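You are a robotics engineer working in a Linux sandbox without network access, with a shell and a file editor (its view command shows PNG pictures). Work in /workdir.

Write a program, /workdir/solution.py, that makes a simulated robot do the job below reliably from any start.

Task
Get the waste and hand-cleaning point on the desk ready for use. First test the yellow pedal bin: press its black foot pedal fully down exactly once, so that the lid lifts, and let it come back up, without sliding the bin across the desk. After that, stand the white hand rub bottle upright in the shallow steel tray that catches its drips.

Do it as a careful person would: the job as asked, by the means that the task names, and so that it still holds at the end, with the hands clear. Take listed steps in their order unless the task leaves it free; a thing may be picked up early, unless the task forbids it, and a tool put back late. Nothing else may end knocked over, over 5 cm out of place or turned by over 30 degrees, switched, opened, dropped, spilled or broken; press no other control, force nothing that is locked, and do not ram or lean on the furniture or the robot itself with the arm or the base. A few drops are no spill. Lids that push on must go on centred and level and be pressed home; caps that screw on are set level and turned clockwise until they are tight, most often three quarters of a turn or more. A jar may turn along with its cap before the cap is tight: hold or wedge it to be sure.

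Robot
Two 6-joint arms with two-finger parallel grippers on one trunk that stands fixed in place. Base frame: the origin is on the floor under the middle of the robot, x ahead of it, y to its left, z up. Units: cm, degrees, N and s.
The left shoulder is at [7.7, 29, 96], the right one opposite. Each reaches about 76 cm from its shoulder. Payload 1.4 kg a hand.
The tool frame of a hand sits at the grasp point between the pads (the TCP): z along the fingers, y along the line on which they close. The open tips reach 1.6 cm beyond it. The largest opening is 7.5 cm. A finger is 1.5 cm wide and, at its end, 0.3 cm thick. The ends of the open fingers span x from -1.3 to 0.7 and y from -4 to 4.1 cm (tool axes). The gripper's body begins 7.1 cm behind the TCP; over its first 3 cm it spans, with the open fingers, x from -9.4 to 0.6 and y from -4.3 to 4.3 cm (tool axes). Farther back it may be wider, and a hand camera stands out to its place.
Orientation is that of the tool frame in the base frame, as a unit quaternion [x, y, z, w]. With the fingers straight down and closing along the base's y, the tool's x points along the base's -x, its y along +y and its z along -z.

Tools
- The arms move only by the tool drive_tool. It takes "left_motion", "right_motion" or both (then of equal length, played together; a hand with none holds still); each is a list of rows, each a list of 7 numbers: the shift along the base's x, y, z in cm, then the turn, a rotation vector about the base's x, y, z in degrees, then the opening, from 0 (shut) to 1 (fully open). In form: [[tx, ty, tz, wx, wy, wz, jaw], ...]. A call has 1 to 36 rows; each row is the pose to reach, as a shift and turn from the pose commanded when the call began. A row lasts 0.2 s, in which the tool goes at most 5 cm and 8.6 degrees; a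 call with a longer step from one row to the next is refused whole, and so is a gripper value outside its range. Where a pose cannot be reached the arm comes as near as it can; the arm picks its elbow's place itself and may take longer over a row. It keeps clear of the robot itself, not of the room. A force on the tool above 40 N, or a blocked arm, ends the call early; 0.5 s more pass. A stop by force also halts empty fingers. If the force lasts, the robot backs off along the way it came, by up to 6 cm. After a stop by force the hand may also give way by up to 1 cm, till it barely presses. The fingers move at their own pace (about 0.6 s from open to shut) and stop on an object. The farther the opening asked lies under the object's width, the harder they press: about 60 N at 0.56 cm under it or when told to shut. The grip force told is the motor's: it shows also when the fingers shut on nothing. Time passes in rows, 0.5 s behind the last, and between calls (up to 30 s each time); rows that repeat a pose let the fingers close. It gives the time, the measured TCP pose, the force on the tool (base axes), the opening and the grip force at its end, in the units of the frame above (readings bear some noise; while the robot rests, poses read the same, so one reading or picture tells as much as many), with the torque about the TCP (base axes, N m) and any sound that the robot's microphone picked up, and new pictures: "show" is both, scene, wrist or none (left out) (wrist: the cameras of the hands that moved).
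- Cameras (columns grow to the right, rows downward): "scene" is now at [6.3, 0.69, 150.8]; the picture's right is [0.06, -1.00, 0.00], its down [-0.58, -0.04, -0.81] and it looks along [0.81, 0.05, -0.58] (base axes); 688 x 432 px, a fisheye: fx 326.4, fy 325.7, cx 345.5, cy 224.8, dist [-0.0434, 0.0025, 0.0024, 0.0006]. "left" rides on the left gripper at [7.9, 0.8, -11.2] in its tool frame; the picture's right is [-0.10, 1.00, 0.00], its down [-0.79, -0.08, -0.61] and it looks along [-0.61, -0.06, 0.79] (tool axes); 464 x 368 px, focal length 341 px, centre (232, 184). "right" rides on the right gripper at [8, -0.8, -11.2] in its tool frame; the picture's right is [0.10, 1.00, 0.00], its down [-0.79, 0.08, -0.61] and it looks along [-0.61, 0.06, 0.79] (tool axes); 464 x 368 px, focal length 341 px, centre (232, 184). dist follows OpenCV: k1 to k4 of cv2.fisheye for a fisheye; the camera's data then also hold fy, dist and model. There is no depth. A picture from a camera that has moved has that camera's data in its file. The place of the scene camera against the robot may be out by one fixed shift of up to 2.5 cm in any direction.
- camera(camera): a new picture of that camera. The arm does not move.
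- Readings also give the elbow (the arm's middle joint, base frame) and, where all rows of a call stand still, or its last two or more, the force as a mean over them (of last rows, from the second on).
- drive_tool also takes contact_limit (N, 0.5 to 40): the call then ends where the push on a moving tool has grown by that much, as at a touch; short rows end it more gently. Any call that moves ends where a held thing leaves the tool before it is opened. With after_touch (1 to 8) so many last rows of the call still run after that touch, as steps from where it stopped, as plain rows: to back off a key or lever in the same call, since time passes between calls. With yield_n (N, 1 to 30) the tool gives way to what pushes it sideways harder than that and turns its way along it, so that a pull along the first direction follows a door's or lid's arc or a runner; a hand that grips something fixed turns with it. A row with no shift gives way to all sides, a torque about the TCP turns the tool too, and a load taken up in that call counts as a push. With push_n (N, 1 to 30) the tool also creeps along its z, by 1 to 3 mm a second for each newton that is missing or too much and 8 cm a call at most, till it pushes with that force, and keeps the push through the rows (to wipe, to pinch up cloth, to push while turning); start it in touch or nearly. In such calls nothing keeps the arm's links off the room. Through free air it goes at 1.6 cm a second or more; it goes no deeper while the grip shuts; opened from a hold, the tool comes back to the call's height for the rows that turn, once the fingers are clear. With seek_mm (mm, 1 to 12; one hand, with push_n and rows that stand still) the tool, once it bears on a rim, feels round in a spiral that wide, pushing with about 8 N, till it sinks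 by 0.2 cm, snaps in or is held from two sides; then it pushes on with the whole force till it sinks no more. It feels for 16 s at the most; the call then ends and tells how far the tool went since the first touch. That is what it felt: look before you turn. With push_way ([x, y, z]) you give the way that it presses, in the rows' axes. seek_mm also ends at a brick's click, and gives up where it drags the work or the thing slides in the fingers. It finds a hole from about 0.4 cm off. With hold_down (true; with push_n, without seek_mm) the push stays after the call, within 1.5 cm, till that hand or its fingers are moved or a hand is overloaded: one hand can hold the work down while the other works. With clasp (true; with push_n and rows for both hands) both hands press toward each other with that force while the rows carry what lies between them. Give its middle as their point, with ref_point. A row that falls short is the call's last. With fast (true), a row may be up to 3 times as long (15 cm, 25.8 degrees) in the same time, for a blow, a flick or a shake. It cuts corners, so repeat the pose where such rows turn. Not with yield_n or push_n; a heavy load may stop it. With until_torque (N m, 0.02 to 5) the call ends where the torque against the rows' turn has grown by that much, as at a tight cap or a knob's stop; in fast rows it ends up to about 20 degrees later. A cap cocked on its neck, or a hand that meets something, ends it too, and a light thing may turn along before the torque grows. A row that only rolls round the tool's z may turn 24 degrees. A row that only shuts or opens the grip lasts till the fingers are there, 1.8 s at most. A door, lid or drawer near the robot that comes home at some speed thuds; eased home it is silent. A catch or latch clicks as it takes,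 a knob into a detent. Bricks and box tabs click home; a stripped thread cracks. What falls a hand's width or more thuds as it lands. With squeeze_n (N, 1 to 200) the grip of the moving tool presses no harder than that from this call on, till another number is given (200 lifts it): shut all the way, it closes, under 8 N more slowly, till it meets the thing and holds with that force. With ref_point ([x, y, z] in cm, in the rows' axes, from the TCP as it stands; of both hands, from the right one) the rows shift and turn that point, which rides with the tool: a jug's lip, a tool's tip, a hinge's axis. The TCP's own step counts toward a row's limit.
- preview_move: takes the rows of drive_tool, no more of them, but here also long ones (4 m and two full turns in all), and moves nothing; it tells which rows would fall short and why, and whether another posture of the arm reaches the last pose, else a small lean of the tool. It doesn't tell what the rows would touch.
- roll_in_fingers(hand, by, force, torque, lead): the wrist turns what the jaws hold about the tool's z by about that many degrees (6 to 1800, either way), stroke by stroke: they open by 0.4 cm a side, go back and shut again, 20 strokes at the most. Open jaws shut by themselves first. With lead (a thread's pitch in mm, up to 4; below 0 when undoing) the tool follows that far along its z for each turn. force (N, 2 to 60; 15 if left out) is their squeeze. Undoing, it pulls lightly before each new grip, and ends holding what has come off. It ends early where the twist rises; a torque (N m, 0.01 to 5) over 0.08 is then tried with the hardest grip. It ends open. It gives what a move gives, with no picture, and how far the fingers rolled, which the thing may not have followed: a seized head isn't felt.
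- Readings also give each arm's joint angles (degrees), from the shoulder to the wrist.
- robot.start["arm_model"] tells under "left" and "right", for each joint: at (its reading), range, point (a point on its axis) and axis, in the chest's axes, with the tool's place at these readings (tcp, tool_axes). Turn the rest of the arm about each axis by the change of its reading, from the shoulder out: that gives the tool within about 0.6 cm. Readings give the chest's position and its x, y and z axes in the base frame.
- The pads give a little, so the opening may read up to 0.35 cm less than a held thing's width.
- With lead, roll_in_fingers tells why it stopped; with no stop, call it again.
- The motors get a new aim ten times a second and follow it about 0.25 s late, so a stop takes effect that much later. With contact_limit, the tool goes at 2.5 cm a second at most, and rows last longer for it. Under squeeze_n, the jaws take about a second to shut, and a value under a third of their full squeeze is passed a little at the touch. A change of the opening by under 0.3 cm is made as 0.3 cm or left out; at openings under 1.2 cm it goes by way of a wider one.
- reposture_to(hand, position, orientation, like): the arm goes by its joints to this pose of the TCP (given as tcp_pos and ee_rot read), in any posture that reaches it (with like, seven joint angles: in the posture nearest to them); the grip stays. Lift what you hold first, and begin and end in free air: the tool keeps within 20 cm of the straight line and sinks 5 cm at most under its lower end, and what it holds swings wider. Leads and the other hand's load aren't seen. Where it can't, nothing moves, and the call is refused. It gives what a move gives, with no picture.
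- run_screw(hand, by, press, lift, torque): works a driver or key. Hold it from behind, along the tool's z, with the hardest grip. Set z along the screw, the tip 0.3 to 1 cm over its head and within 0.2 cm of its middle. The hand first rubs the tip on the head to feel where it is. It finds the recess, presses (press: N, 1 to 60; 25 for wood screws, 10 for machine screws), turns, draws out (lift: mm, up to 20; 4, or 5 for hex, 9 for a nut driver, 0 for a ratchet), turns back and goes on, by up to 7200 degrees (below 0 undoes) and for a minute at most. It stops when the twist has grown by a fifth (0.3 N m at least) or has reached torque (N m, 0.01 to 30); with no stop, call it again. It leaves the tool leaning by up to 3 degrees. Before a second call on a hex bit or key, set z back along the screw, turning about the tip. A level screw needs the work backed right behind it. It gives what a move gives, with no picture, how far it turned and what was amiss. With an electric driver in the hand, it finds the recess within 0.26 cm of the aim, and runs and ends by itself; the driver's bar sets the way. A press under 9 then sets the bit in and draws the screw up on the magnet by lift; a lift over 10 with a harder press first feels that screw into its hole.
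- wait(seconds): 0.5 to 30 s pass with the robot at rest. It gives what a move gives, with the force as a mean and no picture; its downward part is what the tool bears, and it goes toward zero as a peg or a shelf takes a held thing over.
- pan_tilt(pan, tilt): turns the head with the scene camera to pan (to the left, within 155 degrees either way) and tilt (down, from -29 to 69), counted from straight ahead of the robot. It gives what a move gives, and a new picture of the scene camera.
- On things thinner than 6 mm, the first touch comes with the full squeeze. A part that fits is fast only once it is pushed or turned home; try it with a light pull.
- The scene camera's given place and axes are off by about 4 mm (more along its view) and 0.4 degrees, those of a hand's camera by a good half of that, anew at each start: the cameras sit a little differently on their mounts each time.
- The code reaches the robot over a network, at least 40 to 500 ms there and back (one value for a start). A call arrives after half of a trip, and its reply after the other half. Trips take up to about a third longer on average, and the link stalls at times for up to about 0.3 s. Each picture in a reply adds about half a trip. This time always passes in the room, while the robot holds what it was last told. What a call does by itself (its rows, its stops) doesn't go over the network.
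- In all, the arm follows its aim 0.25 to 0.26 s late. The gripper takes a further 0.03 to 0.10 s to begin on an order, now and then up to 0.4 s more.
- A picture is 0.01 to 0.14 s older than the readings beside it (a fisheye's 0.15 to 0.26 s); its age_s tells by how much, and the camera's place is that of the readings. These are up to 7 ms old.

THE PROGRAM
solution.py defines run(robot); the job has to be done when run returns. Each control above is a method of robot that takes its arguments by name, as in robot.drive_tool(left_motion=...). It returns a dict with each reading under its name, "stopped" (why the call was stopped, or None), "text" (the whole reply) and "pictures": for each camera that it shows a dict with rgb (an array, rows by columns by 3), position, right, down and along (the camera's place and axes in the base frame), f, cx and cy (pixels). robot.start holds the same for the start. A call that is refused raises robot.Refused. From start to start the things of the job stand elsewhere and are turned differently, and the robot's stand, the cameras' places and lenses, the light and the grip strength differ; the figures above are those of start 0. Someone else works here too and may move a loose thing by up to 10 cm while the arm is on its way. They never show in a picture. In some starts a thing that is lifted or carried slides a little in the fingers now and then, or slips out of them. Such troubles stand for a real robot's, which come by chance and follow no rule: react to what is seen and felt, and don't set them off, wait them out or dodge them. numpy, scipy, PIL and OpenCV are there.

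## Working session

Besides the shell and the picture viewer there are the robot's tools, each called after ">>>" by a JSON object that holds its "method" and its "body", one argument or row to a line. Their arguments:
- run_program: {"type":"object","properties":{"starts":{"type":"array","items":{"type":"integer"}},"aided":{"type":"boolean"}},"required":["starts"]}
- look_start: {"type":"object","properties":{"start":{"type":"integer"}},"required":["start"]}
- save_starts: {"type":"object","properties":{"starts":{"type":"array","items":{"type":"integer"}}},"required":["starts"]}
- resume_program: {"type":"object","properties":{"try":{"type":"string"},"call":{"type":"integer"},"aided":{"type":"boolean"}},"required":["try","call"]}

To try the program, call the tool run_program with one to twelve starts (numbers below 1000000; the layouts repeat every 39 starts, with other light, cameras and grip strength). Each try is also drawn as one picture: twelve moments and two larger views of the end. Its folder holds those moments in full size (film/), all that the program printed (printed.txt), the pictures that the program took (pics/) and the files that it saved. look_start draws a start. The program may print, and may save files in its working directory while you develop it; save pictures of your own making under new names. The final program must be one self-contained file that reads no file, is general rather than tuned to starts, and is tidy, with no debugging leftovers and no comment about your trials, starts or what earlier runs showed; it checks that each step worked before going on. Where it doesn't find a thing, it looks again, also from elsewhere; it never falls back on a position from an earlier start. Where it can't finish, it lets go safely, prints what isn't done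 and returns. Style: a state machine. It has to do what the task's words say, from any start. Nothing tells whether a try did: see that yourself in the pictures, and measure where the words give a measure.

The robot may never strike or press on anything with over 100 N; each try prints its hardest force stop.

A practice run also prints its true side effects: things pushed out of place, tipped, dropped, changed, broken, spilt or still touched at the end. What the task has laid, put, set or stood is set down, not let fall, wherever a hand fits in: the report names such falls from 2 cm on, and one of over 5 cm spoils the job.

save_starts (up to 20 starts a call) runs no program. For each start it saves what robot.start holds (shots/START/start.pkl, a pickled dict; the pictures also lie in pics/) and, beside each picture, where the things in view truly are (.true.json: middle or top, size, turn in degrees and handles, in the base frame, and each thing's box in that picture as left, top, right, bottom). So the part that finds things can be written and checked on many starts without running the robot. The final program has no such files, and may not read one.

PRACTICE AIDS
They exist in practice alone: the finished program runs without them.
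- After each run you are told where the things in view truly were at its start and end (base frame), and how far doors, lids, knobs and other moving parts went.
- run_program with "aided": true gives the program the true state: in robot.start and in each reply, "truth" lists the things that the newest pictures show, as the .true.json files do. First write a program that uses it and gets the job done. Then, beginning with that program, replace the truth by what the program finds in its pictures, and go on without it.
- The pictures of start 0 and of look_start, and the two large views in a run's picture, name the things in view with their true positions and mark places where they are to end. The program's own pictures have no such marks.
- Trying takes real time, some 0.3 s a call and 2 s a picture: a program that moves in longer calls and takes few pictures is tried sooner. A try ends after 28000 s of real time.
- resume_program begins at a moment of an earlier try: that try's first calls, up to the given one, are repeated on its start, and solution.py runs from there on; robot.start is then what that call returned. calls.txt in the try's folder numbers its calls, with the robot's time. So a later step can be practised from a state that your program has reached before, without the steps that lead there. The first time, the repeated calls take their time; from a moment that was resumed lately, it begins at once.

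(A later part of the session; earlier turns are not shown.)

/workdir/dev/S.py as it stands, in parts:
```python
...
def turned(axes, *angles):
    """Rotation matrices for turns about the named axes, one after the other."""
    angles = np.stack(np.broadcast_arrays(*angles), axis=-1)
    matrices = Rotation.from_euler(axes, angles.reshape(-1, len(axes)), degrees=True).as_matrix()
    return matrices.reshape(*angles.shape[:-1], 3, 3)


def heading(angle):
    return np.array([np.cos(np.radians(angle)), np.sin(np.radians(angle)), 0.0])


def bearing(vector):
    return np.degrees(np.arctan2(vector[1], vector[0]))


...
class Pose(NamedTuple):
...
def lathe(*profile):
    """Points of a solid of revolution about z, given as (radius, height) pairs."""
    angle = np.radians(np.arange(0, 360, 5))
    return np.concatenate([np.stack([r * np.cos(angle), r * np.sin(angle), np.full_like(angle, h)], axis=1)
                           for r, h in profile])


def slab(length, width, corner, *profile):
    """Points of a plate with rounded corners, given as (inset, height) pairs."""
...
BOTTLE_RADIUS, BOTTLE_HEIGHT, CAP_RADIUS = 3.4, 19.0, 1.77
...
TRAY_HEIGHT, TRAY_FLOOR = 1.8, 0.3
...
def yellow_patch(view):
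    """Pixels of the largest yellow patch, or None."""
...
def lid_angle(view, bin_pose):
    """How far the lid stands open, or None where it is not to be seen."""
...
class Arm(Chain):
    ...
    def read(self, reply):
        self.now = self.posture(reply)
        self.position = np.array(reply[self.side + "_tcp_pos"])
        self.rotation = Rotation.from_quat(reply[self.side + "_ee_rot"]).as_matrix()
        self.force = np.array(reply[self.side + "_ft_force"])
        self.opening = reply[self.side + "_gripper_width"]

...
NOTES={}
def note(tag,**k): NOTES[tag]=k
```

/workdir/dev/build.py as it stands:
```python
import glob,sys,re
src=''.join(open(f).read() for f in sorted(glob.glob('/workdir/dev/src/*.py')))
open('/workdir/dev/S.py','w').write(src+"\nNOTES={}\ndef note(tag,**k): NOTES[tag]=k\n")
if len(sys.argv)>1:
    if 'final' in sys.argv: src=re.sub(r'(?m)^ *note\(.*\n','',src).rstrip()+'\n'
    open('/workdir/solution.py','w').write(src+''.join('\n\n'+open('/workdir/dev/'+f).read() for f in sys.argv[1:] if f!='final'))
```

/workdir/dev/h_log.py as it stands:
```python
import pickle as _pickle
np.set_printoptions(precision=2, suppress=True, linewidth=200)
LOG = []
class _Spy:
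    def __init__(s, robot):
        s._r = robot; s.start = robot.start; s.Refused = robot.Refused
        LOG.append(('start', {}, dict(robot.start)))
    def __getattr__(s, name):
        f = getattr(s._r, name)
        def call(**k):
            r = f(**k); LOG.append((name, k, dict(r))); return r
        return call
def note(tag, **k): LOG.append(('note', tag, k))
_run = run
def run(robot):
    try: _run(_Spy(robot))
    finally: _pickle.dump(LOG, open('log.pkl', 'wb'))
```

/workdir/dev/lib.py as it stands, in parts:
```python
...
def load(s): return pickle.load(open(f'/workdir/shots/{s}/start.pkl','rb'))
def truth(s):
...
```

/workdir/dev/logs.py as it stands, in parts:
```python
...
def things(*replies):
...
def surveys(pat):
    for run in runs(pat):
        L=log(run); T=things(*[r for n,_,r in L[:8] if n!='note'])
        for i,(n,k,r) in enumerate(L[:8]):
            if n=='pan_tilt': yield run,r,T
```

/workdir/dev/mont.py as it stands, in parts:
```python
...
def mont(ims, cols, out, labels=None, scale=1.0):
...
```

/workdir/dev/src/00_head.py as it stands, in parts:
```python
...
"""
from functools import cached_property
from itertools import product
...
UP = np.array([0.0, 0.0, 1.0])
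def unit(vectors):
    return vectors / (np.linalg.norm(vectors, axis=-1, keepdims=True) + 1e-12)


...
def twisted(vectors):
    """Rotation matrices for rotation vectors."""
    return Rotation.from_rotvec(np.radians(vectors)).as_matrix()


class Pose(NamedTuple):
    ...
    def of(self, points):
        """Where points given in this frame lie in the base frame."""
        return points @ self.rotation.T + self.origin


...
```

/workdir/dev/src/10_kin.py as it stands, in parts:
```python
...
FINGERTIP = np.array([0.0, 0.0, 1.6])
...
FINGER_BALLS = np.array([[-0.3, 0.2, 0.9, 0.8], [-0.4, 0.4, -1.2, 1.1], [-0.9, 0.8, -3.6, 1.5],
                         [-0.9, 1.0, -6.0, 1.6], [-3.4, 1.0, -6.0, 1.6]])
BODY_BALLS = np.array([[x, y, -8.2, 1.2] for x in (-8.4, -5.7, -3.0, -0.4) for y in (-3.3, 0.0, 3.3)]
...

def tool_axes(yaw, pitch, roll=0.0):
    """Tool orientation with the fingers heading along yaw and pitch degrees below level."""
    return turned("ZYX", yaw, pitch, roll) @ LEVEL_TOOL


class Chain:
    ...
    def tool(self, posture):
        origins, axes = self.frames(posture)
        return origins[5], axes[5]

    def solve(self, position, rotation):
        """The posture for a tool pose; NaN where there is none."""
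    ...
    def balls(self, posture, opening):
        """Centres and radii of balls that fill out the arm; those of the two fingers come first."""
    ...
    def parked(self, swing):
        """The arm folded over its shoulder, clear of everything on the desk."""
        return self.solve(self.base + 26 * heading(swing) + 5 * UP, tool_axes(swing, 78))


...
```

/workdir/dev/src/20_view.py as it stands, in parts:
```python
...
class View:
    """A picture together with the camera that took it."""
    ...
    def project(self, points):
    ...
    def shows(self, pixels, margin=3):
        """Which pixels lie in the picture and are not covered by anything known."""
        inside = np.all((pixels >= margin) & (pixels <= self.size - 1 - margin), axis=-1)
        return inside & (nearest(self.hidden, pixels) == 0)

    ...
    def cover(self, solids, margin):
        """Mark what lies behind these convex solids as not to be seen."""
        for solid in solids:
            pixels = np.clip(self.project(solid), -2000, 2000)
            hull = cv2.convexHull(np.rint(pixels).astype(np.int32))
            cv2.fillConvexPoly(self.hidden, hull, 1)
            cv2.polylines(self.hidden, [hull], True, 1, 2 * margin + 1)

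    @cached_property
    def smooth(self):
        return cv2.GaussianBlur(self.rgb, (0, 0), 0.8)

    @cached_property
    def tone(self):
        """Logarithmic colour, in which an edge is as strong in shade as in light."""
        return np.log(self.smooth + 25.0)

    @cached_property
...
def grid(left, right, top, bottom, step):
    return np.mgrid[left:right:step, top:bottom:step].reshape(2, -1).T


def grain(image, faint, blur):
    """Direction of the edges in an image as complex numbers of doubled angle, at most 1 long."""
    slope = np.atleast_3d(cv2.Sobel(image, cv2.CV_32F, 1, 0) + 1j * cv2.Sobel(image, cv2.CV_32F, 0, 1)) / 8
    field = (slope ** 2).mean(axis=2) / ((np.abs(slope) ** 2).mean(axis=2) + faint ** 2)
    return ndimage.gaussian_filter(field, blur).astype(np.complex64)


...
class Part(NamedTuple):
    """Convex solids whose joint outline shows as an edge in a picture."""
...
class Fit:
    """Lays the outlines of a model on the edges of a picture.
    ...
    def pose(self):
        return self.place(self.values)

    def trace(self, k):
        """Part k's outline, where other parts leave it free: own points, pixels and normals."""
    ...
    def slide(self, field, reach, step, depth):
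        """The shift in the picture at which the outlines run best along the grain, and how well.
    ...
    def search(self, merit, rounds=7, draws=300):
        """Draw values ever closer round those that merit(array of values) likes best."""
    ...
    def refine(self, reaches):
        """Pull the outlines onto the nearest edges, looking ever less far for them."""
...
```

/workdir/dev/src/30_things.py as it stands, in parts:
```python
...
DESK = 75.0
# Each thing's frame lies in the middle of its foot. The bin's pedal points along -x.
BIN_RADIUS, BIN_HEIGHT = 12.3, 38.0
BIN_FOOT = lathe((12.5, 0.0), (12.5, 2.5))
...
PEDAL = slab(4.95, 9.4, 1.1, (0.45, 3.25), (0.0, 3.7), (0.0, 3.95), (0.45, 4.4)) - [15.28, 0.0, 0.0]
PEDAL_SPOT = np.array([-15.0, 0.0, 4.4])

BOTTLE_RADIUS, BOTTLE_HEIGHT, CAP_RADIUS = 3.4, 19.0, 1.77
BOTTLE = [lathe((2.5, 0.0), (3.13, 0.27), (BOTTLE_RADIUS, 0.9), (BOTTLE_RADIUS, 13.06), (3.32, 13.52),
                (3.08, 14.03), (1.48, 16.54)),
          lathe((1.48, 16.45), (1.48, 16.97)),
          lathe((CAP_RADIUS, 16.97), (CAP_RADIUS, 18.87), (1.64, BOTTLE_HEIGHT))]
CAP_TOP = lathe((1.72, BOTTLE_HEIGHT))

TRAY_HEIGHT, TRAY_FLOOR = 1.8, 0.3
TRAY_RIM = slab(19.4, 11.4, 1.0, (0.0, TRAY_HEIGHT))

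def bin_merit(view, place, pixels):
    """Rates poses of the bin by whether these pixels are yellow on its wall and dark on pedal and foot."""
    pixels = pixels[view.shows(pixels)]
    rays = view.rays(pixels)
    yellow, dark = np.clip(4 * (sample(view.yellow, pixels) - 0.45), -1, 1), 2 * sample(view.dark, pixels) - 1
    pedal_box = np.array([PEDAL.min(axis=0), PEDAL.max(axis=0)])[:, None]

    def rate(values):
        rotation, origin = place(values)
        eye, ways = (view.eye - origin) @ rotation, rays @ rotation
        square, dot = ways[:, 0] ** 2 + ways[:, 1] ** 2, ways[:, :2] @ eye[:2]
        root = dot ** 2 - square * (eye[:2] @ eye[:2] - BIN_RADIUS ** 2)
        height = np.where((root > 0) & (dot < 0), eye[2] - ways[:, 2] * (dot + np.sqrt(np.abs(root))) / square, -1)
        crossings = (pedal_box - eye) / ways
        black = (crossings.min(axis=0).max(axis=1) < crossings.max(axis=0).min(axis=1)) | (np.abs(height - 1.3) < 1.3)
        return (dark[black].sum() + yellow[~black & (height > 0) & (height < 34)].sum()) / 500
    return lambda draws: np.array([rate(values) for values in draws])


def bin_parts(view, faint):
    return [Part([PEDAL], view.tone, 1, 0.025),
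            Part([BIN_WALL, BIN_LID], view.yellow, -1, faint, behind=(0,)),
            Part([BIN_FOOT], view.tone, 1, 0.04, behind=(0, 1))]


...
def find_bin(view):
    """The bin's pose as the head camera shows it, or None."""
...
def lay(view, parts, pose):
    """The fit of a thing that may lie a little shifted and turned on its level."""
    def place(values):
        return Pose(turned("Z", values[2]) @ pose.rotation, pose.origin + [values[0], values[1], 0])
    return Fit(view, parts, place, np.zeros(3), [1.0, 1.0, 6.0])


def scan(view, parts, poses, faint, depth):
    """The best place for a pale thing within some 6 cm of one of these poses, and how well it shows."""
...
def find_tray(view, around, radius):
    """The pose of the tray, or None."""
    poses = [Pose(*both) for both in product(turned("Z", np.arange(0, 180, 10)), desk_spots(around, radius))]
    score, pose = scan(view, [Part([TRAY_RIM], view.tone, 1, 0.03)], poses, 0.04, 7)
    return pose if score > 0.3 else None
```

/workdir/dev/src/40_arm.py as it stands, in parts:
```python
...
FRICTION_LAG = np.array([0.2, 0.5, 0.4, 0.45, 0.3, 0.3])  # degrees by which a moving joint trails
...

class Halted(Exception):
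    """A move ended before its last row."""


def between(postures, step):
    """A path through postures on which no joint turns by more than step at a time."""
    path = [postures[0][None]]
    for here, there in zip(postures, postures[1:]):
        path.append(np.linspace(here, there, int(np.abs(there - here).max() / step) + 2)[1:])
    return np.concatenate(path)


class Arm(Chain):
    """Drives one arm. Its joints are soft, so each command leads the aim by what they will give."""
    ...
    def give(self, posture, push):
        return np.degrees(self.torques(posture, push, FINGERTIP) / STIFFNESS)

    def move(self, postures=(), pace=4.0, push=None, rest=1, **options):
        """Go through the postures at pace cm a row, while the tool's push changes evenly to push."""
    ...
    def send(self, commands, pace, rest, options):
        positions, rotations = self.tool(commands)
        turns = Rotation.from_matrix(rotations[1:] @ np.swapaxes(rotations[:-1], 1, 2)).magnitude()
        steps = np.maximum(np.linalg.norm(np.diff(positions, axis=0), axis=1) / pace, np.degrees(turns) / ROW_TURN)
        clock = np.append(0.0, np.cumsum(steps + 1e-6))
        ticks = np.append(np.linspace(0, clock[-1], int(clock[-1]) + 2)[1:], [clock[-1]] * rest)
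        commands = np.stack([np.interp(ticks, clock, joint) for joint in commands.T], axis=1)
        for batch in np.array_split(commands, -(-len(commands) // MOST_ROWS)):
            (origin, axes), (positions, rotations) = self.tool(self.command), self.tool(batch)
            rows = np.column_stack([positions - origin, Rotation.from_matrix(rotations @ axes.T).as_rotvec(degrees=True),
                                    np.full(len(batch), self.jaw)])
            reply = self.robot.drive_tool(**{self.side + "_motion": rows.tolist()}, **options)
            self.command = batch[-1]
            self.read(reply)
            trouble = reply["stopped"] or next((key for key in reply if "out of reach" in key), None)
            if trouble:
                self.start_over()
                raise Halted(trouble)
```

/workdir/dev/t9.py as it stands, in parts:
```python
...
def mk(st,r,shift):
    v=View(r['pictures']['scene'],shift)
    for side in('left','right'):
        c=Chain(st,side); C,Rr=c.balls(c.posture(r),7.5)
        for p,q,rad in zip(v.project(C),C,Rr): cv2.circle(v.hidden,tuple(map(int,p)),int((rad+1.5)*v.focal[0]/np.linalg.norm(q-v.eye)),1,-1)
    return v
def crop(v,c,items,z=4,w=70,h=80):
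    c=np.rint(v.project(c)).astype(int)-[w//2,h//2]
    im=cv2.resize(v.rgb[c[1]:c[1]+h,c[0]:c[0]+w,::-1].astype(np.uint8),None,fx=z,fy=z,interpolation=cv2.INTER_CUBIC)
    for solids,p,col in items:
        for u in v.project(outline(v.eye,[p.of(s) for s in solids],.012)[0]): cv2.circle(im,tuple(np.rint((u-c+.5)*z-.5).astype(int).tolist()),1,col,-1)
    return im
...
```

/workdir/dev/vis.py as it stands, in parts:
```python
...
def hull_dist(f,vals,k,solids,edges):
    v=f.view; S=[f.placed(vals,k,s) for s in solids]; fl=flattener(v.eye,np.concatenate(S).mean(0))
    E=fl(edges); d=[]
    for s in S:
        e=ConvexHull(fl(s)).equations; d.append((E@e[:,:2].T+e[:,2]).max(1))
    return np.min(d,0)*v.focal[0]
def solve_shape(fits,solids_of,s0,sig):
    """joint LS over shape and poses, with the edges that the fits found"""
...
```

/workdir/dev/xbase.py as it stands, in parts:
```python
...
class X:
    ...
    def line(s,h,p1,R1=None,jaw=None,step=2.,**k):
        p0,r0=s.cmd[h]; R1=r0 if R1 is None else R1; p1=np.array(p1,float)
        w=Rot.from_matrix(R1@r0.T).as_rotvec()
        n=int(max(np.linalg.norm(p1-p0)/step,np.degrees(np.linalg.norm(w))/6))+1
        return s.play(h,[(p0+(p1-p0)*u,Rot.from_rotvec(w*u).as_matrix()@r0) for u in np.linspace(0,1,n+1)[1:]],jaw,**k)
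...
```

View /workdir/view/z.png

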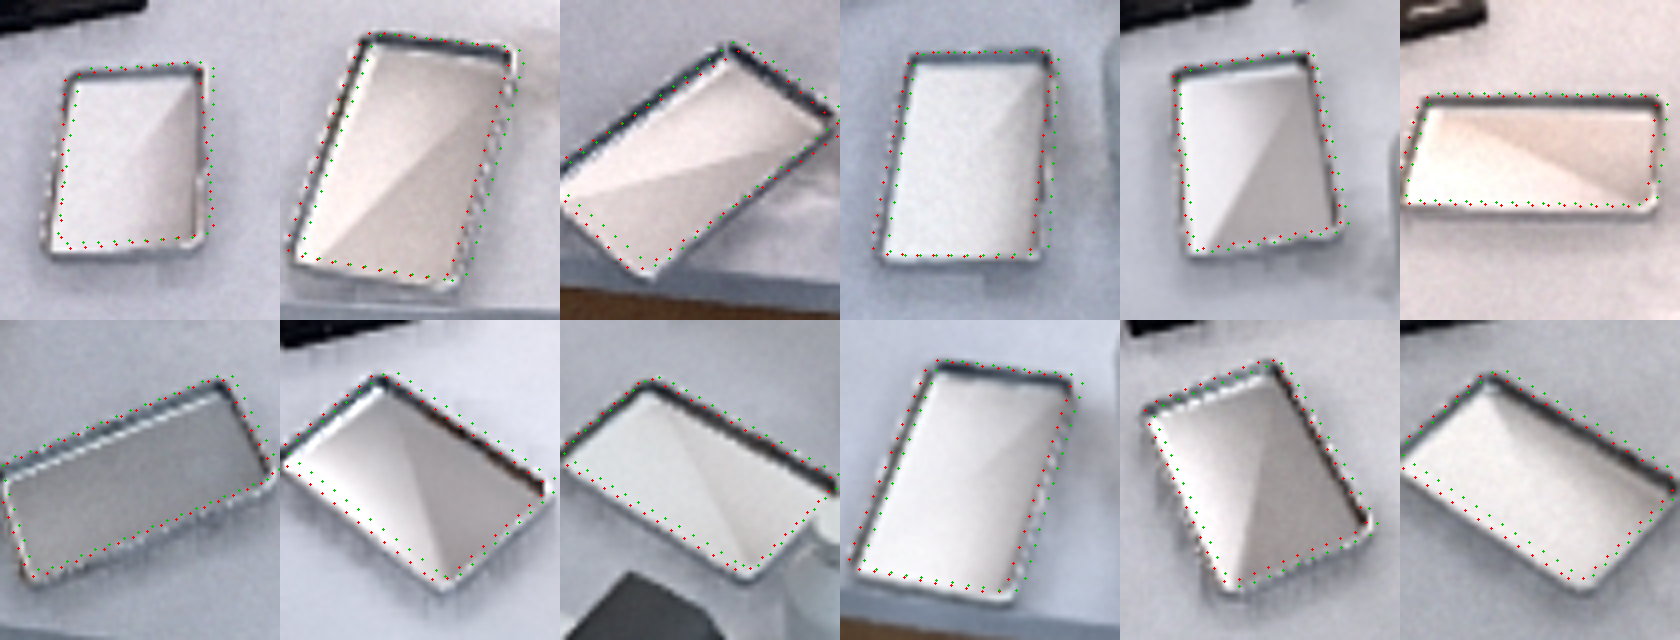

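```bash
cd /workdir/dev && python3 - <<'E'
p='/workdir/dev/src/30_things.py'; s=open(p).read()
a=s.index('BIN_RADIUS, BIN_HEIGHT'); b=s.index('PEDAL_SPOT')
s=s[:a]+'''BIN_RADIUS, BIN_HEIGHT = 12.1, 37.4
BIN_FOOT = lathe((12.3, 0.0), (12.3, 2.45))
BIN_WALL = lathe((BIN_RADIUS, 2.45), (BIN_RADIUS, 33.5))
BIN_LID = lathe((12.55, 34.9), (12.55, 35.7), (10.8, BIN_HEIGHT))
LID_HINGE = np.array([12.5, 0.0, 34.9])
PEDAL = slab(4.87, 9.25, 1.1, (0.45, 3.2), (0.0, 3.65), (0.0, 3.9), (0.45, 4.35)) - [15.04, 0.0, 0.0]
'''+s[b:]
open(p,'w').write(s)
E
sed -i 's/f.placed(vals,k,s)/f.place(vals).of(s)/' vis.py; python3 build.py; cat > t10.py <<'E'
from t9 import *
def solids(s): return [[slab(19.4+2*s[0],11.4+2*s[0],s[3],(0,1.8))],[slab(19.4+2*s[1],11.4+2*s[1],s[4],(0,s[2]))]]
def parts(v,s): S=solids(s); return [Part(S[0],v.tone,1,.03),Part(S[1],v.tone,-1,.03)]
s=np.array([0,-.3,.5,1,.8]); F=[]; sh=[]
for run,r,T in list(surveys('010*')):
    st=log(run)[0][2]
    B=find_bin(mk(st,r,(0,0,0))); P=T['pedal']; a=bearing(np.array(P['pivot'])-P['centre']); c=np.array(P['centre'])+15*heading(a); c[2]=75
    v=mk(st,r,c-B.origin); sh.append(c-B.origin)
    F.append(lay(v,parts(v,s),Pose(turned('Z',T['tray']['yaw']),np.array(T['tray']['centre']))).refine((3,2,2)))
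for it in range(3):
    s=solve_shape(F,solids,s,np.full(5,.2)); print(s)
    for f in F: f.parts=parts(f.view,s); f.refine((3,2,2))
V=np.array([f.values for f in F]); print(V.mean(0),V.std(0),np.abs(V).max(0),np.mean([f.shares for f in F],0),np.mean(sh,0),np.std(sh,0))
mont([crop(f.view,f.pose.origin,[(solids(s)[0],f.pose,(0,0,255)),(solids(s)[1],f.pose,(0,200,0))]) for f in F[:12:2]],6,'../view/z.png')
E
python3 t10.py
```

```text
[ 0.11 -0.41  0.88  1.39  0.9 ]
[ 0.17 -0.42  0.99  1.56  0.94]
[ 0.21 -0.43  1.04  1.65  0.99]
[-0.36  0.12 -0.07] [0.25 0.22 0.45] [0.91 0.47 1.07] [0.56 0.93] [-0.62 -0.31 -0.71] [0.75 0.43 0.54]
```

View /workdir/view/z.png

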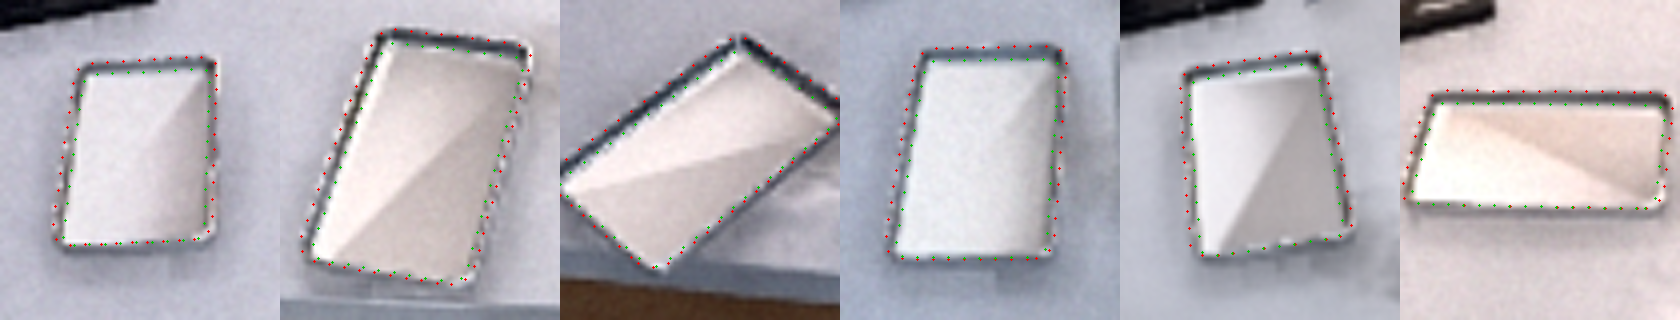

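```bash
cd /workdir/dev && python3 - <<'E'
p='/workdir/dev/src/30_things.py'; s=open(p).read()
s=s.replace("TRAY_RIM = slab(19.4, 11.4, 1.0, (0.0, TRAY_HEIGHT))","TRAY_RIM = slab(19.8, 11.8, 1.6, (0.0, 1.45))\nTRAY_BED = slab(18.55, 10.55, 1.0, (0.0, 0.65))")
s=s.replace("scan(view, [Part([TRAY_RIM], view.tone, 1, 0.03)], poses, 0.04, 7)","scan(view, parts, poses, 0.04, 6)")
s=s.replace('''    poses = [Pose(*both)''','''    parts = [Part([TRAY_RIM], view.tone, 1, 0.03), Part([TRAY_BED], view.tone, -1, 0.03)]
    poses = [Pose(*both)''')
s=s.replace('''    pixels = pixels[view.shows(pixels)]
    rays = view.rays(pixels)''','''    pixels = pixels[view.shows(pixels)]
    rays = view.rays(pixels)''')
s+='''def sight_pedal(view, tcp, bin_pose, shift, twist):
    """How the hand camera finds the bin shifted, and twisted about the TCP, or None."""
    def place(values):
        rotation = twisted(values[3:])
        return Pose(rotation @ bin_pose.rotation, tcp + rotation @ (bin_pose.origin + values[:3] - tcp))
    fit = Fit(view, bin_parts(view, 0.01), place, [*shift, *twist], [1.2, 1.2, 1.2, 3.5, 3.5, 3.5])
    fit.search(bin_merit(view, place, grid(3, view.size[0], 3, view.size[1], 7))).refine((8, 4, 2))
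    note('pedal', shares=fit.shares, values=fit.values, fit=fit)
    return np.split(fit.values, 2) if fit.shares[0] > 0.4 and fit.shares[1:].max() > 0.3 else None


def sight_bottle(view, expected, play):
    """The bottle's pose as the hand camera shows it within play of the expected one, or None."""
    cap = expected.of(GRIP_HEIGHT * UP)
    ray = unit(cap - view.eye)

    def place(values):
        rotation = expected.rotation @ twisted([values[3], values[4], 0.0])
        return Pose(rotation, cap + values[:3] - GRIP_HEIGHT * rotation[:, 2])
    fit = Fit(view, [Part(BOTTLE, view.tone, 0, 0.006)], place, np.zeros(5), [play, play, play, 4, 4])
    field, hits = grain(view.tone, 0.01, 2.0), []
    for farther, lean in product(np.arange(-play, play + 0.1, play / 3), np.arange(-6, 7, 3)):
        fit.values = np.append(farther * ray, lean * unit((ray @ expected.rotation)[:2]))
        scale = view.focal[0] / ((cap + farther * ray - view.eye) @ view.axes[2])
        shift, score = fit.slide(field, 3 * int(0.4 * play * scale), 3, 5)
        hits.append((score, fit.values + np.append(shift @ view.axes[:2] / scale, [0, 0])))
    score, fit.values = max(hits, key=lambda hit: hit[0])
    fit.refine((8, 5, 3, 2))
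    note('cap', score=score, shares=fit.shares, values=fit.values, fit=fit)
    return fit.pose if score > 0.35 and fit.shares[0] > 0.5 else None


'''
s=s.replace("CAP_TOP =","GRIP_HEIGHT, BOTTLE_WEIGHT = 17.6, 6.0\nCAP_TOP =")
open(p,'w').write(s)

p='/workdir/dev/src/10_kin.py'; s=open(p).read()
s=s.replace("[-0.9, 1.0, -6.0, 1.6], [-3.4, 1.0, -6.0, 1.6]])","[-0.9, 1.0, -6.0, 1.6], [-3.4, 1.0, -6.0, 1.6], [-6.0, 0.6, -7.2, 1.1], [-8.3, 0.6, -7.6, 1.0]])")
s=s.replace('''

def tool_axes''','''# Corners of the convex pieces of one finger and of the gripper's body, as its own camera sees them.
FINGER_PIECES = [np.array([[x, y, z] for x in (-1.3, 0.7) for y, z in corners])
                 for corners in ([(0, 1.6), (0.3, 1.6), (0, -1.2), (0.8, -1.2)],
                                 [(0, -1.2), (0.8, -1.2), (2.9, -5.0), (2.9, -7.0), (0, -7.0)])]
BODY_PIECE = np.array(list(product((-9.4, 0.6), (-6.0, 6.0), (-9.5, -6.4))))


def tool_axes''',1)
open(p,'w').write(s)

p='/workdir/dev/src/20_view.py'; s=open(p).read()
s=s.replace('''    @cached_property
    def smooth''','''    def cover_balls(self, centres, radii):
        """Mark what lies behind these balls as not to be seen."""
        sizes = radii * self.focal[0] / np.linalg.norm(centres - self.eye, axis=1)
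        for pixel, size in zip(np.rint(self.project(centres)).astype(int).tolist(), sizes):
            cv2.circle(self.hidden, pixel, int(size), 1, -1)

    @cached_property
    def smooth''')
open(p,'w').write(s)

p='/workdir/dev/src/00_head.py'; s=open(p).read()
s=s.replace("from functools import","from collections import Counter\nfrom enum import Enum, auto\nfrom functools import")
open(p,'w').write(s)

p='/workdir/dev/src/40_arm.py'; s=open(p).read()
s=s.replace('''class Halted(Exception):
    """A move ended before its last row."""''','''class Setback(Exception):
    """A step did not work."""''').replace("raise Halted(trouble)",'raise Setback(f"the {self.side} arm stopped: {trouble}")')
s=s.rstrip()+'''

    def go(self, position, rotation=None, **options):
        """Move the tool along a straight line."""
        start, axes = self.tool(self.aim)
        twist = Rotation.from_matrix((axes if rotation is None else rotation) @ axes.T).as_rotvec(degrees=True)
        shares = np.linspace(0, 1, 12)[1:, None]
        postures = self.solve(start + shares * (position - start), twisted(shares * twist) @ axes)
        if np.isnan(postures).any():
            raise Setback(f"the {self.side} arm does not reach far enough")
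        self.move(postures, **options)

    def shift(self, by, **options):
        self.go(self.tool(self.aim)[0] + by, **options)

    def settle(self, within=0.2):
        """Trim the command until the tool rests at its aim."""
        for _ in range(3):
            if np.linalg.norm(self.tool(self.aim)[0] - self.position) < within:
                return
            miss = self.aim - self.now
            miss *= np.abs(miss) > 0.1
            self.trim = self.trim + 0.8 * miss
            self.lead = np.clip(self.lead + 2 * miss, -FRICTION_LAG, FRICTION_LAG)
            self.move(pace=1.0)

    def grip(self, jaw, **options):
        if jaw != self.jaw:
            self.jaw = jaw
            self.move(rest=6, **options)

    def look(self):
        """A picture of the hand's camera, with the gripper masked out."""
        view = View(self.robot.camera(camera=self.side)["pictures"][self.side])
        fingers = [(piece + [0, self.opening / 2, 0]) * [1, side, 1] for piece in FINGER_PIECES for side in (1, -1)]
        view.cover(map(Pose(self.rotation, self.position).of, [BODY_PIECE, *fingers]), 9)
        return view


'''
open(p,'w').write(s)
E
cat > src/50_plan.py <<'E'
# ---------------------------------------------------------------- choosing hands and ways

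STAND_OFF = 8.0      # how far before its goal the hand takes its first close look
PEDAL_STROKE = 2.8
GRIP_POINT = np.array([-0.3, 0.0, -0.5])  # where the bottle's axis crosses the pads, in the tool frame
CARRY_HEIGHT = 4.4


class Layout:
    """Where the things were last seen."""

    def __init__(self):
        self.bin = self.bottle = self.tray = None

    def fixtures(self):
        """Upright cylinders (middle of the top, radius) that fill out the desk, the bin and the tray."""
        posts = [[0, 0, DESK, 999], [*self.bin.of(BIN_HEIGHT * UP), BIN_RADIUS + 0.2]]
        posts += [[*self.bin.of(PEDAL_SPOT + [0, side, 0]), 2.8] for side in (-2.4, 0, 2.4)]
        if self.tray:
            posts += [[*self.tray.of(np.array([along, 0, TRAY_HEIGHT])), 7.5] for along in (-5, 0, 5)]
        return np.array(posts)

    def bottle_posts(self):
        if not self.bottle:
            return np.zeros((0, 4))
        return np.array([[*self.bottle.of(14.5 * UP), BOTTLE_RADIUS], [*self.bottle.of(BOTTLE_HEIGHT * UP), 2.0]])


def gap(centres, radii, posts):
    """The least distance between these balls and these upright cylinders."""
    side = np.linalg.norm(centres[..., None, :2] - posts[:, :2], axis=-1) - posts[:, 3]
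    top = centres[..., None, 2] - posts[:, 2]
    distance = np.hypot(np.maximum(side, 0), np.maximum(top, 0)) + np.minimum(np.maximum(side, top), 0)
    return (distance - radii[:, None]).min(axis=(-1, -2), initial=99)


def options(*ranges):
    return np.array(list(product(*ranges)), float).T


def outward(arm, point):
    """A little more reach than the point needs, for what the close looks may add."""
    return point + 1.2 * heading(bearing(point - arm.base))


def best(merits):
    merits = np.nan_to_num(merits, nan=-np.inf)
    return merits.max(), merits.argmax()


def plan_press(arm, layout):
    """The merit and the tool's orientation of this arm's best way to press the pedal."""
    spot = layout.bin.of(PEDAL_SPOT)
    swerve, pitch, roll = options(range(-60, 61, 10), range(24, 65, 4), range(-90, 91, 15))
    rotations = tool_axes(bearing(spot - arm.base) + swerve, pitch, roll)
    before, touch, down, beyond = postures = np.stack([
        arm.solve(tip - rotations @ FINGERTIP, rotations)
        for tip in (spot - STAND_OFF * rotations[..., 2], spot, spot - PEDAL_STROKE * UP, outward(arm, spot - 5 * UP))])
    centres, radii = arm.balls(postures[:3], 0.0)
    hand = np.linalg.norm(centres[1] - spot, axis=-1) > 4
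    room = gap(np.where(hand[..., None], centres, 999), radii, layout.fixtures()).min(axis=0)
    to_bottle = gap(centres, radii, layout.bottle_posts()).min(axis=0)
    strain = np.linalg.norm(arm.give(down, -20 * UP)[:, 3:], axis=1)
    merit, k = best(3 * np.minimum(room, 2.0) + 2 * np.minimum(to_bottle, 4.0) - 0.15 * strain
                    - 0.02 * np.abs(swerve) - 0.01 * np.abs(roll) - 0.05 * np.maximum(40 - beyond[:, 2], 0))
    note('press plan ' + arm.side, merit=merit, way=(swerve[k], pitch[k], roll[k]), room=room[k], bottle=to_bottle[k], elbow=beyond[k, 2])
    return (merit if min(room[k], to_bottle[k]) > 0 else -np.inf), rotations[k]


def plan_hold(arm, cap, pitches, posts, eye):
    """For each pitch, the merit and the tool's orientation of the best way to hold the cap there."""
    swerve, pitch = np.meshgrid(np.arange(-60.0, 61.0, 10.0), pitches)
    rotations = tool_axes(bearing(cap - arm.base) + swerve, pitch)
    before, hold, beyond = postures = np.stack([
        arm.solve(point - rotations @ GRIP_POINT, rotations)
        for point in (cap - STAND_OFF * rotations[..., 2], cap, outward(arm, cap - UP))])
    centres, radii = arm.balls(postures[:2], 7.5)
    room = gap(centres, radii, posts).min(axis=0)
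    sight = unit(cap - GRIP_HEIGHT * UP - eye)
    to_sight = (np.linalg.norm(np.cross(centres[1] - eye, sight), axis=-1) - radii).min(axis=-1)
    merits = (3 * np.minimum(room, 3.0) + 0.3 * np.minimum(to_sight, 6.0) - 0.03 * np.abs(swerve)
              - 0.03 * np.abs(pitch - 32) - 0.05 * np.maximum(45 - beyond[..., 2], 0))
    merits = np.where(room > 0, np.nan_to_num(merits, nan=-np.inf), -np.inf)
    return merits.max(axis=1), rotations[np.arange(len(pitches)), merits.argmax(axis=1)]


def plan_grasp(arm, layout, eye):
    """The merit and the tool's orientation of this arm's best grasp for bringing the bottle to the tray."""
    pitches = np.arange(-8.0, 57.0, 4.0)
    (taking, rotations), (setting, _) = (plan_hold(arm, pose.of(GRIP_HEIGHT * UP), pitches, layout.fixtures(), eye)
                                         for pose in (layout.bottle, layout.tray))
    merit, k = best(taking + setting)
    note('grasp plan ' + arm.side, merit=merit, pitch=pitches[k], yaw=bearing(rotations[k][:, 2]))
    return merit, rotations[k]


def route(arm, goal, posts):
    """Postures that lead from the parked arm to the goal with the most room to spare."""
    position, rotation = arm.tool(goal)
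    up, back = options((0, 6, 12, 20), (0, 6, 12, 20))
    vias = arm.solve(position + up[:, None] * UP - back[:, None] * heading(goal[0]), rotation)
    ways = [[arm.parked(via[0]), via, goal] for via in [goal, *vias] if not np.isnan(via).any()]

    def merit(way):
        path = between(way, 3.0)
        room = gap(*arm.balls(path, arm.opening), posts)
        return -np.sum(np.maximum(7 - room, 0) ** 3) - len(path)
    return max(ways, key=merit)


E
python3 build.py; cat > t11.py <<'E'
from vis import *; import lib,time
from logs import *
class R: pass
known={0:([69.9,28.9],12),5:([61.2,-42.4],-137)}
def layout(s):
    T=things(dict(truth=list(lib.truth(s).values()))); P=T['pedal']; a=bearing(np.array(P['pivot'])-P['centre']); c=np.array(P['centre'])+15*heading(a); c[2]=75
    L=Layout(); L.bin=Pose(turned('Z',a),c); L.bottle=Pose(np.eye(3),np.r_[T['bottle']['centre'][:2],75])
    t,y=(T['tray']['centre'],T['tray']['yaw']) if 'tray' in T else known.get(s,(np.array(P['centre'])+[0,38,0],0))
    L.tray=Pose(turned('Z',y),np.r_[t[:2],75]); return L
if __name__=='__main__':
  for s in range(39):
    r=R(); r.start=lib.load(s); arms=[Arm(r,h) for h in('left','right')]; L=layout(s); t=time.time()
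    m,rot,a=max([(*plan_press(a,L),a) for a in arms],key=lambda x:x[0]); N=NOTES['press plan '+a.side]; posts=np.r_[L.fixtures(),L.bottle_posts()]
    a.opening=0; w=route(a,a.solve(L.bin.of(PEDAL_SPOT)-9.6*rot[:,2],rot),posts); g=gap(*a.balls(between(w,2),0),posts).min()
    m2,rot,b=max([(*plan_grasp(a,L,np.array([5,0,149])),a) for a in arms],key=lambda x:x[0]); M=NOTES['grasp plan '+b.side]
    b.opening=7.5; w=route(b,b.solve(L.bottle.of(17.6*UP)-8*rot[:,2],rot),posts); g2=gap(*b.balls(between(w,2),7.5),posts).min()
    print(s,a.side[0],np.array(N['way']).astype(int),'%.1f %.1f el%.0f way%.1f'%(N['room'],N['bottle'],N['elbow'],g),'|',b.side[0],'%.1f p%.0f y%.0f way%.1f'%(m2,M['pitch'],M['yaw'],g2))
  print(time.time()-t)
E
python3 t11.py
```

```text
Traceback (most recent call last):
  File "/workdir/dev/t11.py", line 14, in <module>
    a.opening=0; w=route(a,a.solve(L.bin.of(PEDAL_SPOT)-9.6*rot[:,2],rot),posts); g=gap(*a.balls(between(w,2),0),posts).min()
                   ~~~~~^^^^^^^^^^^^^^^^^^^^^^^^^^^^^^^^^^^^^^^^^^^^^^^^^^^^^^^^
  File "/workdir/dev/S.py", line 846, in route
    return max(ways, key=merit)
ValueError: max() iterable argument is empty
```

```bash
cd /workdir/dev && python3 - <<'E'
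from t11 import *
r=R(); r.start=lib.load(0); arms=[Arm(r,h) for h in('left','right')]; L=layout(0)
for a in arms: print(plan_press(a,L)[0],NOTES['press plan '+a.side])
E
```

```text
-inf {'merit': np.float64(-inf), 'way': (np.float64(-60.0), np.float64(24.0), np.float64(-90.0)), 'room': np.float64(99.0), 'bottle': np.float64(nan), 'elbow': np.float64(nan)}
-inf {'merit': np.float64(4.013200323200406), 'way': (np.float64(-10.0), np.float64(32.0), np.float64(30.0)), 'room': np.float64(-0.12201278759700274), 'bottle': np.float64(6.235526036945029), 'elbow': np.float64(41.28065721639291)}
```

```bash
cd /workdir/dev && sed -i 's/axis=-1) > 4$/axis=-1) > 6.5/; s/merits = np.nan_to_num(merits, nan=-np.inf)/merits = np.where(np.isnan(merits), -np.inf, merits)/; s/np.where(room > 0, np.nan_to_num(merits, nan=-np.inf), -np.inf)/np.where((room > 0) \& ~np.isnan(merits), merits, -np.inf)/' src/50_plan.py && python3 build.py && python3 t11.py
```

```text
0 r [-10  36  45] 2.1 6.6 el35 way5.9 | l 21.1 p32 y-24 way4.9
1 r [ 0 44  0] 2.0 14.5 el82 way6.3 | l 21.1 p40 y-25 way4.9
2 r [ 0 44  0] 2.0 4.2 el42 way6.2 | l 21.3 p32 y-31 way4.9
3 r [  0  60 -60] 2.3 15.5 el102 way5.9 | l 21.3 p32 y-27 way4.9
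4 r [-10  44   0] 2.1 9.2 el66 way6.3 | l 21.1 p36 y-21 way4.9
5 r [20 44 15] 1.8 4.2 el109 way6.1 | r 21.0 p32 y-27 way4.9
6 r [-20  44   0] 2.2 5.2 el100 way6.3 | l 20.6 p32 y-32 way4.9
7 r [  0  60 -60] 2.3 6.4 el51 way5.9 | l 20.8 p32 y-26 way4.9
8 l [ 0 64 60] 2.0 6.4 el73 way4.8 | l 20.8 p32 y15 way4.9
9 r [  0  56 -45] 2.1 8.4 el56 way5.8 | l 21.3 p36 y-14 way4.9
10 r [ 0 44 30] 1.7 3.9 el97 way6.1 | l 20.9 p32 y-36 way4.9
11 r [ 0 44 15] 1.9 4.1 el64 way6.2 | l 20.5 p28 y-33 way4.9
12 r [ 0 44  0] 2.0 19.2 el95 way6.3 | l 21.1 p32 y-22 way4.9
13 r [  0  60 -60] 2.3 10.0 el98 way5.9 | l 20.5 p24 y-32 way5.0
14 r [-10  36  45] 2.2 4.8 el39 way5.9 | l 20.8 p28 y-27 way4.9
15 r [-10  44   0] 2.1 4.4 el62 way6.3 | l 20.9 p32 y-25 way4.9
16 r [-10  44   0] 2.0 7.2 el80 way6.3 | l 21.0 p32 y-24 way4.9
17 r [  0  60 -60] 2.3 6.8 el87 way5.9 | l 21.0 p32 y-28 way4.9
18 r [-10  44   0] 2.1 7.0 el72 way6.3 | l 21.1 p32 y-25 way4.9
19 r [  0  60 -60] 2.3 9.4 el109 way5.9 | l 21.1 p36 y-34 way4.9
20 r [ 0 44  0] 2.0 7.8 el73 way6.2 | l 21.1 p32 y-32 way4.9
21 r [  0  60 -60] 2.3 6.5 el50 way5.9 | l 21.2 p36 y-21 way4.9
22 r [ 0 44  0] 2.0 11.9 el73 way6.3 | l 21.0 p40 y-27 way4.9
23 r [ 0 44  0] 2.1 10.6 el84 way6.3 | l 20.7 p44 y-33 way4.9
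24 r [ 0 44  0] 2.0 5.0 el84 way6.3 | l 20.1 p24 y-38 way5.0
25 l [40 44 15] 2.0 4.1 el64 way6.2 | l 21.0 p32 y16 way4.9
26 r [  0  60 -60] 2.3 13.7 el65 way5.9 | l 20.7 p32 y-18 way4.9
27 r [  0  60 -60] 2.3 11.0 el62 way5.9 | l 21.3 p32 y-21 way4.9
28 r [ 0 32 75] 1.9 4.2 el112 way5.5 | l 20.9 p36 y-39 way4.9
29 r [  0  60 -60] 2.3 8.3 el110 way5.8 | l 20.7 p36 y-34 way4.9
30 r [  0  60 -60] 2.3 9.2 el95 way5.8 | l 20.8 p32 y-28 way4.9
31 r [  0  60 -60] 2.3 12.3 el56 way5.9 | l 14.6 p-4 y-33 way4.7
32 r [-10  44   0] 2.1 16.1 el57 way6.3 | l 21.2 p32 y-12 way4.9
33 r [30 24 75] 1.5 4.7 el126 way4.7 | r 21.1 p32 y-31 way4.9
34 r [ 0 44  0] 2.0 15.7 el110 way6.2 | l 21.2 p32 y-29 way4.9
35 r [  0  60 -60] 2.3 11.5 el87 way5.9 | l 21.1 p32 y-24 way4.9
36 r [  0  56 -45] 2.0 12.8 el78 way5.8 | l 20.9 p32 y-18 way4.9
37 r [ 0 44  0] 2.0 14.9 el55 way6.3 | r 19.7 p24 y39 way5.0
38 r [  0  60 -60] 2.3 10.6 el113 way5.9 | l 21.0 p36 y-34 way4.9
0.39730167388916016
```

```bash
cd /workdir/dev && cat > src/60_job.py <<'E'
# ---------------------------------------------------------------- the job

HEAD_TURNS = ((15, 45), (35, 55), (-10, 38), (55, 45))  # pan from the bin's bearing, and tilt
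PARKING = {"left": 70.0, "right": -50.0}                # swing from the bin's bearing
MOST_PUSH, MOST_SETBACKS = 38.0, 10
LID_SHUT, LID_LIFTED, LID_WIDE = 5.0, 40.0, 64.0
NO_PUSH = np.zeros(3)


class State(Enum):
    CLEAR_VIEW = auto()
    SURVEY = auto()
    AIM_AT_PEDAL = auto()
    PRESS_PEDAL = auto()
    RELEASE_PEDAL = auto()
    REACH_FOR_BOTTLE = auto()
    LIFT_BOTTLE = auto()
    CARRY_BOTTLE = auto()
    SET_BOTTLE_DOWN = auto()
    WITHDRAW = auto()
    END = auto()


def need(found, lack):
    if found is None:
        raise Setback(lack)
    return found


def in_tray(tray, foot, slack):
    return np.all(np.abs((foot - tray.origin) @ tray.rotation)[:2] < TRAY_BED.max(axis=0)[:2] - BOTTLE_RADIUS + slack)


class Job:
    """The state machine. Each state is the method of its name and returns the next state."""

    def __init__(self, robot):
        self.robot, self.layout = robot, Layout()
        self.arms = [Arm(robot, side) for side in PARKING]
        self.arm = None  # the arm that is out at work
        self.ahead, self.head, self.eye = 0.0, None, None
        self.camera_shift = np.zeros(3)
        self.hand_shift = np.zeros(3)  # where the working arm finds things, against the head camera
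        self.holding = self.pedal_pressed = self.bin_tested = self.bottle_placed = False

    def run(self):
        state, setbacks = State.CLEAR_VIEW, 0
        while state is not State.END:
            note('state', state=state.name)
            try:
                state = getattr(self, state.name.lower())()
            except (Setback, self.robot.Refused) as setback:
                print(f"{state.name}: {setback}")
                state, setbacks = State.WITHDRAW, setbacks + 1
            if setbacks > MOST_SETBACKS + 2 * (state is State.WITHDRAW):
                state = State.END
        if not self.bin_tested:
            print("Not done: the pedal bin has not passed its test.")
        if not self.bottle_placed:
            print("Not done: the bottle does not stand in the tray.")

    # ---- looking

    def look(self, turn=HEAD_TURNS[0]):
        """A picture of the head camera, with the arms masked out."""
        head = {"pan": float(np.clip(self.ahead + turn[0], -150, 150)), "tilt": turn[1]}
        reply = self.robot.camera(camera="scene") if head == self.head else self.robot.pan_tilt(**head)
        view = View(reply["pictures"]["scene"], self.camera_shift)
        self.head, self.eye = head, view.eye
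        for arm in self.arms:
            centres, radii = arm.balls(arm.now, arm.opening)
            view.cover_balls(centres, radii + 1.5)
        return view

    def seek(self, find, *where):
        """What find makes of the first head position from which it sees its thing, or None."""
        found = (find(self.look(turn), *where) for turn in HEAD_TURNS)
        return next((thing for thing in found if thing is not None), None)

    def track(self, view, find, pose, solid):
        """Where a thing is now. Only while it is hidden is it taken to have stayed."""
        hidden = view.shows(view.project(pose.of(solid))).mean() < 0.8
        return need(find(view, pose.origin, 12) or (pose if hidden else None), "a thing has left its place")

    def send_out(self, plans, goal):
        """Bring the arm with the best plan before goal(rotation), and make sure that the bottle has stayed."""
        layout = self.layout
        (merit, rotation), arm = max(zip(plans, self.arms), key=lambda pair: pair[0][0])
        if merit == -np.inf:
            raise Setback("neither hand has a free way there")
        self.arm = arm
        arm.move(route(arm, arm.solve(goal(rotation) - STAND_OFF * rotation[:, 2], rotation), layout.posts()))
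        if layout.bottle:
            before, layout.bottle = layout.bottle, self.track(self.look(), find_bottle, layout.bottle, BOTTLE[0])
            if np.linalg.norm(layout.bottle.origin - before.origin) > 2.0:
                raise Setback("the bottle has been moved")
            layout.bottle = before
        return rotation

    # ---- states

    def clear_view(self):
        view = View(self.robot.start["pictures"]["scene"])
        patch = yellow_patch(view)
        for pan in (0, 60, -60):
            if patch is None:
                view = self.look((pan, 35))
                patch = yellow_patch(view)
        if patch is not None:
            self.ahead = bearing(view.rays(patch.mean(axis=0)))
        for arm in self.arms:
            arm.move([arm.parked(arm.aim[0]), arm.parked(self.ahead + PARKING[arm.side])])
        return State.SURVEY

    def survey(self):
        layout = self.layout
        found = need(self.seek(find_bin), "the bin is not to be seen")
        rise = (DESK - found.origin[2]) * UP
        self.camera_shift = self.camera_shift + rise
        layout.bin = found._replace(origin=found.origin + rise)
        layout.bottle = self.seek(find_bottle, layout.bin.of(PEDAL_SPOT), 60)
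        layout.tray = self.seek(find_tray, layout.bin.of(PEDAL_SPOT), 60)
        note('survey', bin=layout.bin, bottle=layout.bottle, tray=layout.tray)
        if not self.pedal_pressed:
            return State.AIM_AT_PEDAL
        need(layout.bottle, "the bottle is not to be seen")
        need(layout.tray, "the tray is not to be seen")
        self.bottle_placed = in_tray(layout.tray, layout.bottle.origin, 0.8)
        return State.END if self.bottle_placed else State.REACH_FOR_BOTTLE

    def aim_at_pedal(self):
        spot = self.layout.bin.of(PEDAL_SPOT)
        rotation = self.send_out([plan_press(arm, self.layout) for arm in self.arms], lambda axes: spot - axes @ FINGERTIP)
        arm, shift, twist = self.arm, np.zeros(3), np.zeros(3)
        arm.grip(0.0)
        for before in (UP - 3 * rotation[:, 2], 1.2 * UP, 1.2 * UP):
            shift, twist = need(sight_pedal(arm.look(), arm.position, self.layout.bin, shift, twist),
                                "the hand does not see the pedal")
            arm.go(spot + before + shift - rotation @ FINGERTIP, twisted(twist) @ rotation, pace=1.5)
            arm.settle()
        return State.PRESS_PEDAL

    def bear_down(self, force, position, rotation):
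        """Push straight down from the height that the fingertips have now. Gives how far they sank."""
        arm, height = self.arm, self.arm.position[2]
        arm.go(np.array([*position[:2], height]), rotation, push=-force * UP, pace=0.7)
        return height - arm.position[2]

    def press_pedal(self):
        arm = self.arm
        arm.shift(-1.7 * UP, pace=0.4)
        touch, force, lid = arm.tool(arm.aim), 5.0, 0.0
        for _ in range(40):
            sank = self.bear_down(force, *touch)
            if touch[0][2] - arm.position[2] > 1.5:
                before, lid = lid, lid_angle(self.look(), self.layout.bin) or lid
                self.pedal_pressed |= lid > LID_LIFTED
                if before > LID_WIDE and lid < before + 2:
                    break
            note('press', force=force, sank=sank, lid=lid)
            force += 3.0 * (sank < 0.4)
            if force > MOST_PUSH:
                break
        return State.RELEASE_PEDAL

    def release_pedal(self):
        arm = self.arm
        down = arm.tool(arm.aim)
        for force in np.linspace(-arm.push[2], 0, 7)[1:]:
            self.bear_down(force, *down)
        arm.shift(3 * UP, pace=0.6)
        lid = need(self.seek(lid_angle, self.layout.bin), "the lid is not to be seen")
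        self.bin_tested = self.pedal_pressed and lid < LID_SHUT
        return State.WITHDRAW

    def reach_for_bottle(self):
        seen = self.layout.bottle
        cap = seen.of(GRIP_HEIGHT * UP)
        rotation = self.send_out([plan_grasp(arm, self.layout, self.eye) for arm in self.arms], lambda axes: cap - axes @ GRIP_POINT)
        arm = self.arm
        arm.grip(1.0)
        for before, play in ((4.5, 3.0), (0.0, 1.5), (0.0, 1.0)):
            seen = need(sight_bottle(arm.look(), seen, play), "the hand does not see the bottle")
            axes = seen.rotation @ rotation
            arm.go(seen.of(GRIP_HEIGHT * UP) - axes @ (GRIP_POINT + [0, 0, before]), axes, pace=1.5)
            arm.settle()
        return State.LIFT_BOTTLE

    def lift_bottle(self):
        arm = self.arm
        arm.grip(0.0)
        if abs(arm.opening - 2 * CAP_RADIUS) > 0.5:
            raise Setback("the fingers missed the cap")
        self.holding = True
        self.hand_shift = arm.position + arm.rotation @ GRIP_POINT - self.layout.bottle.of(GRIP_HEIGHT * UP)
        arm.look()
        arm.shift(0.5 * UP, push=BOTTLE_WEIGHT * UP, pace=0.7)
        arm.shift((CARRY_HEIGHT - 0.5) * UP, pace=1.0)
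        arm.settle()
        arm.look()
        return State.CARRY_BOTTLE

    def carry_bottle(self):
        arm, layout = self.arm, self.layout
        fingers = arm.tool(arm.aim)[1][:, 2]
        cap = layout.tray.of(GRIP_HEIGHT * UP)
        _, (way,) = plan_hold(arm, cap, [-np.degrees(np.arcsin(fingers[2]))], layout.fixtures(), self.eye)
        rotation = turned("Z", bearing(way[:, 2]) - bearing(fingers)) @ arm.tool(arm.aim)[1]
        arm.go(cap + self.hand_shift + CARRY_HEIGHT * UP - rotation @ GRIP_POINT, rotation, pace=2.0)
        arm.settle()
        arm.look()
        before, layout.tray = layout.tray, self.track(self.look(), find_tray, layout.tray, TRAY_RIM)
        return State.CARRY_BOTTLE if np.linalg.norm(layout.tray.origin - before.origin) > 1.0 else State.SET_BOTTLE_DOWN

    def set_bottle_down(self):
        arm = self.arm
        arm.shift((TRAY_FLOOR - CARRY_HEIGHT) * UP, pace=0.6)
        self.look()
        arm.shift(-0.3 * UP, push=NO_PUSH, pace=0.6)
        self.look()
        return State.WITHDRAW

    def withdraw(self):
        arm = self.arm
        if arm:
            if self.holding:
                arm.grip(1.0)
                self.holding = False
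            arm.shift(-STAND_OFF * arm.rotation[:, 2], push=NO_PUSH, pace=2.0)
            arm.move([*route(arm, arm.aim, self.layout.posts())[::-1], arm.parked(self.ahead + PARKING[arm.side])])
            self.arm = None
        return State.SURVEY


def run(robot):
    Job(robot).run()
E
python3 - <<'E'
p='/workdir/dev/src/50_plan.py'; s=open(p).read()
s=s.replace('''

def gap(''','''
    def posts(self):
        return np.concatenate([self.fixtures(), self.bottle_posts()])


def gap(''')
open(p,'w').write(s)
p='/workdir/dev/h_log.py'; s=open(p).read()
s=s.replace("def note(tag, **k): LOG.append(('note', tag, k))","""def note(tag, **k):
    f = k.pop('fit', None)
    if f is not None: k['trace'] = [(lambda u: u[f.view.shows(u)])(f.trace(i)[1]) for i in range(len(f.parts))]; k['hidden'] = np.packbits(f.view.hidden)
    LOG.append(('note', tag, k))
MOST_SETBACKS = 3""")
open(p,'w').write(s)
E
python3 build.py h_log.py
```

```text
(no output)
```

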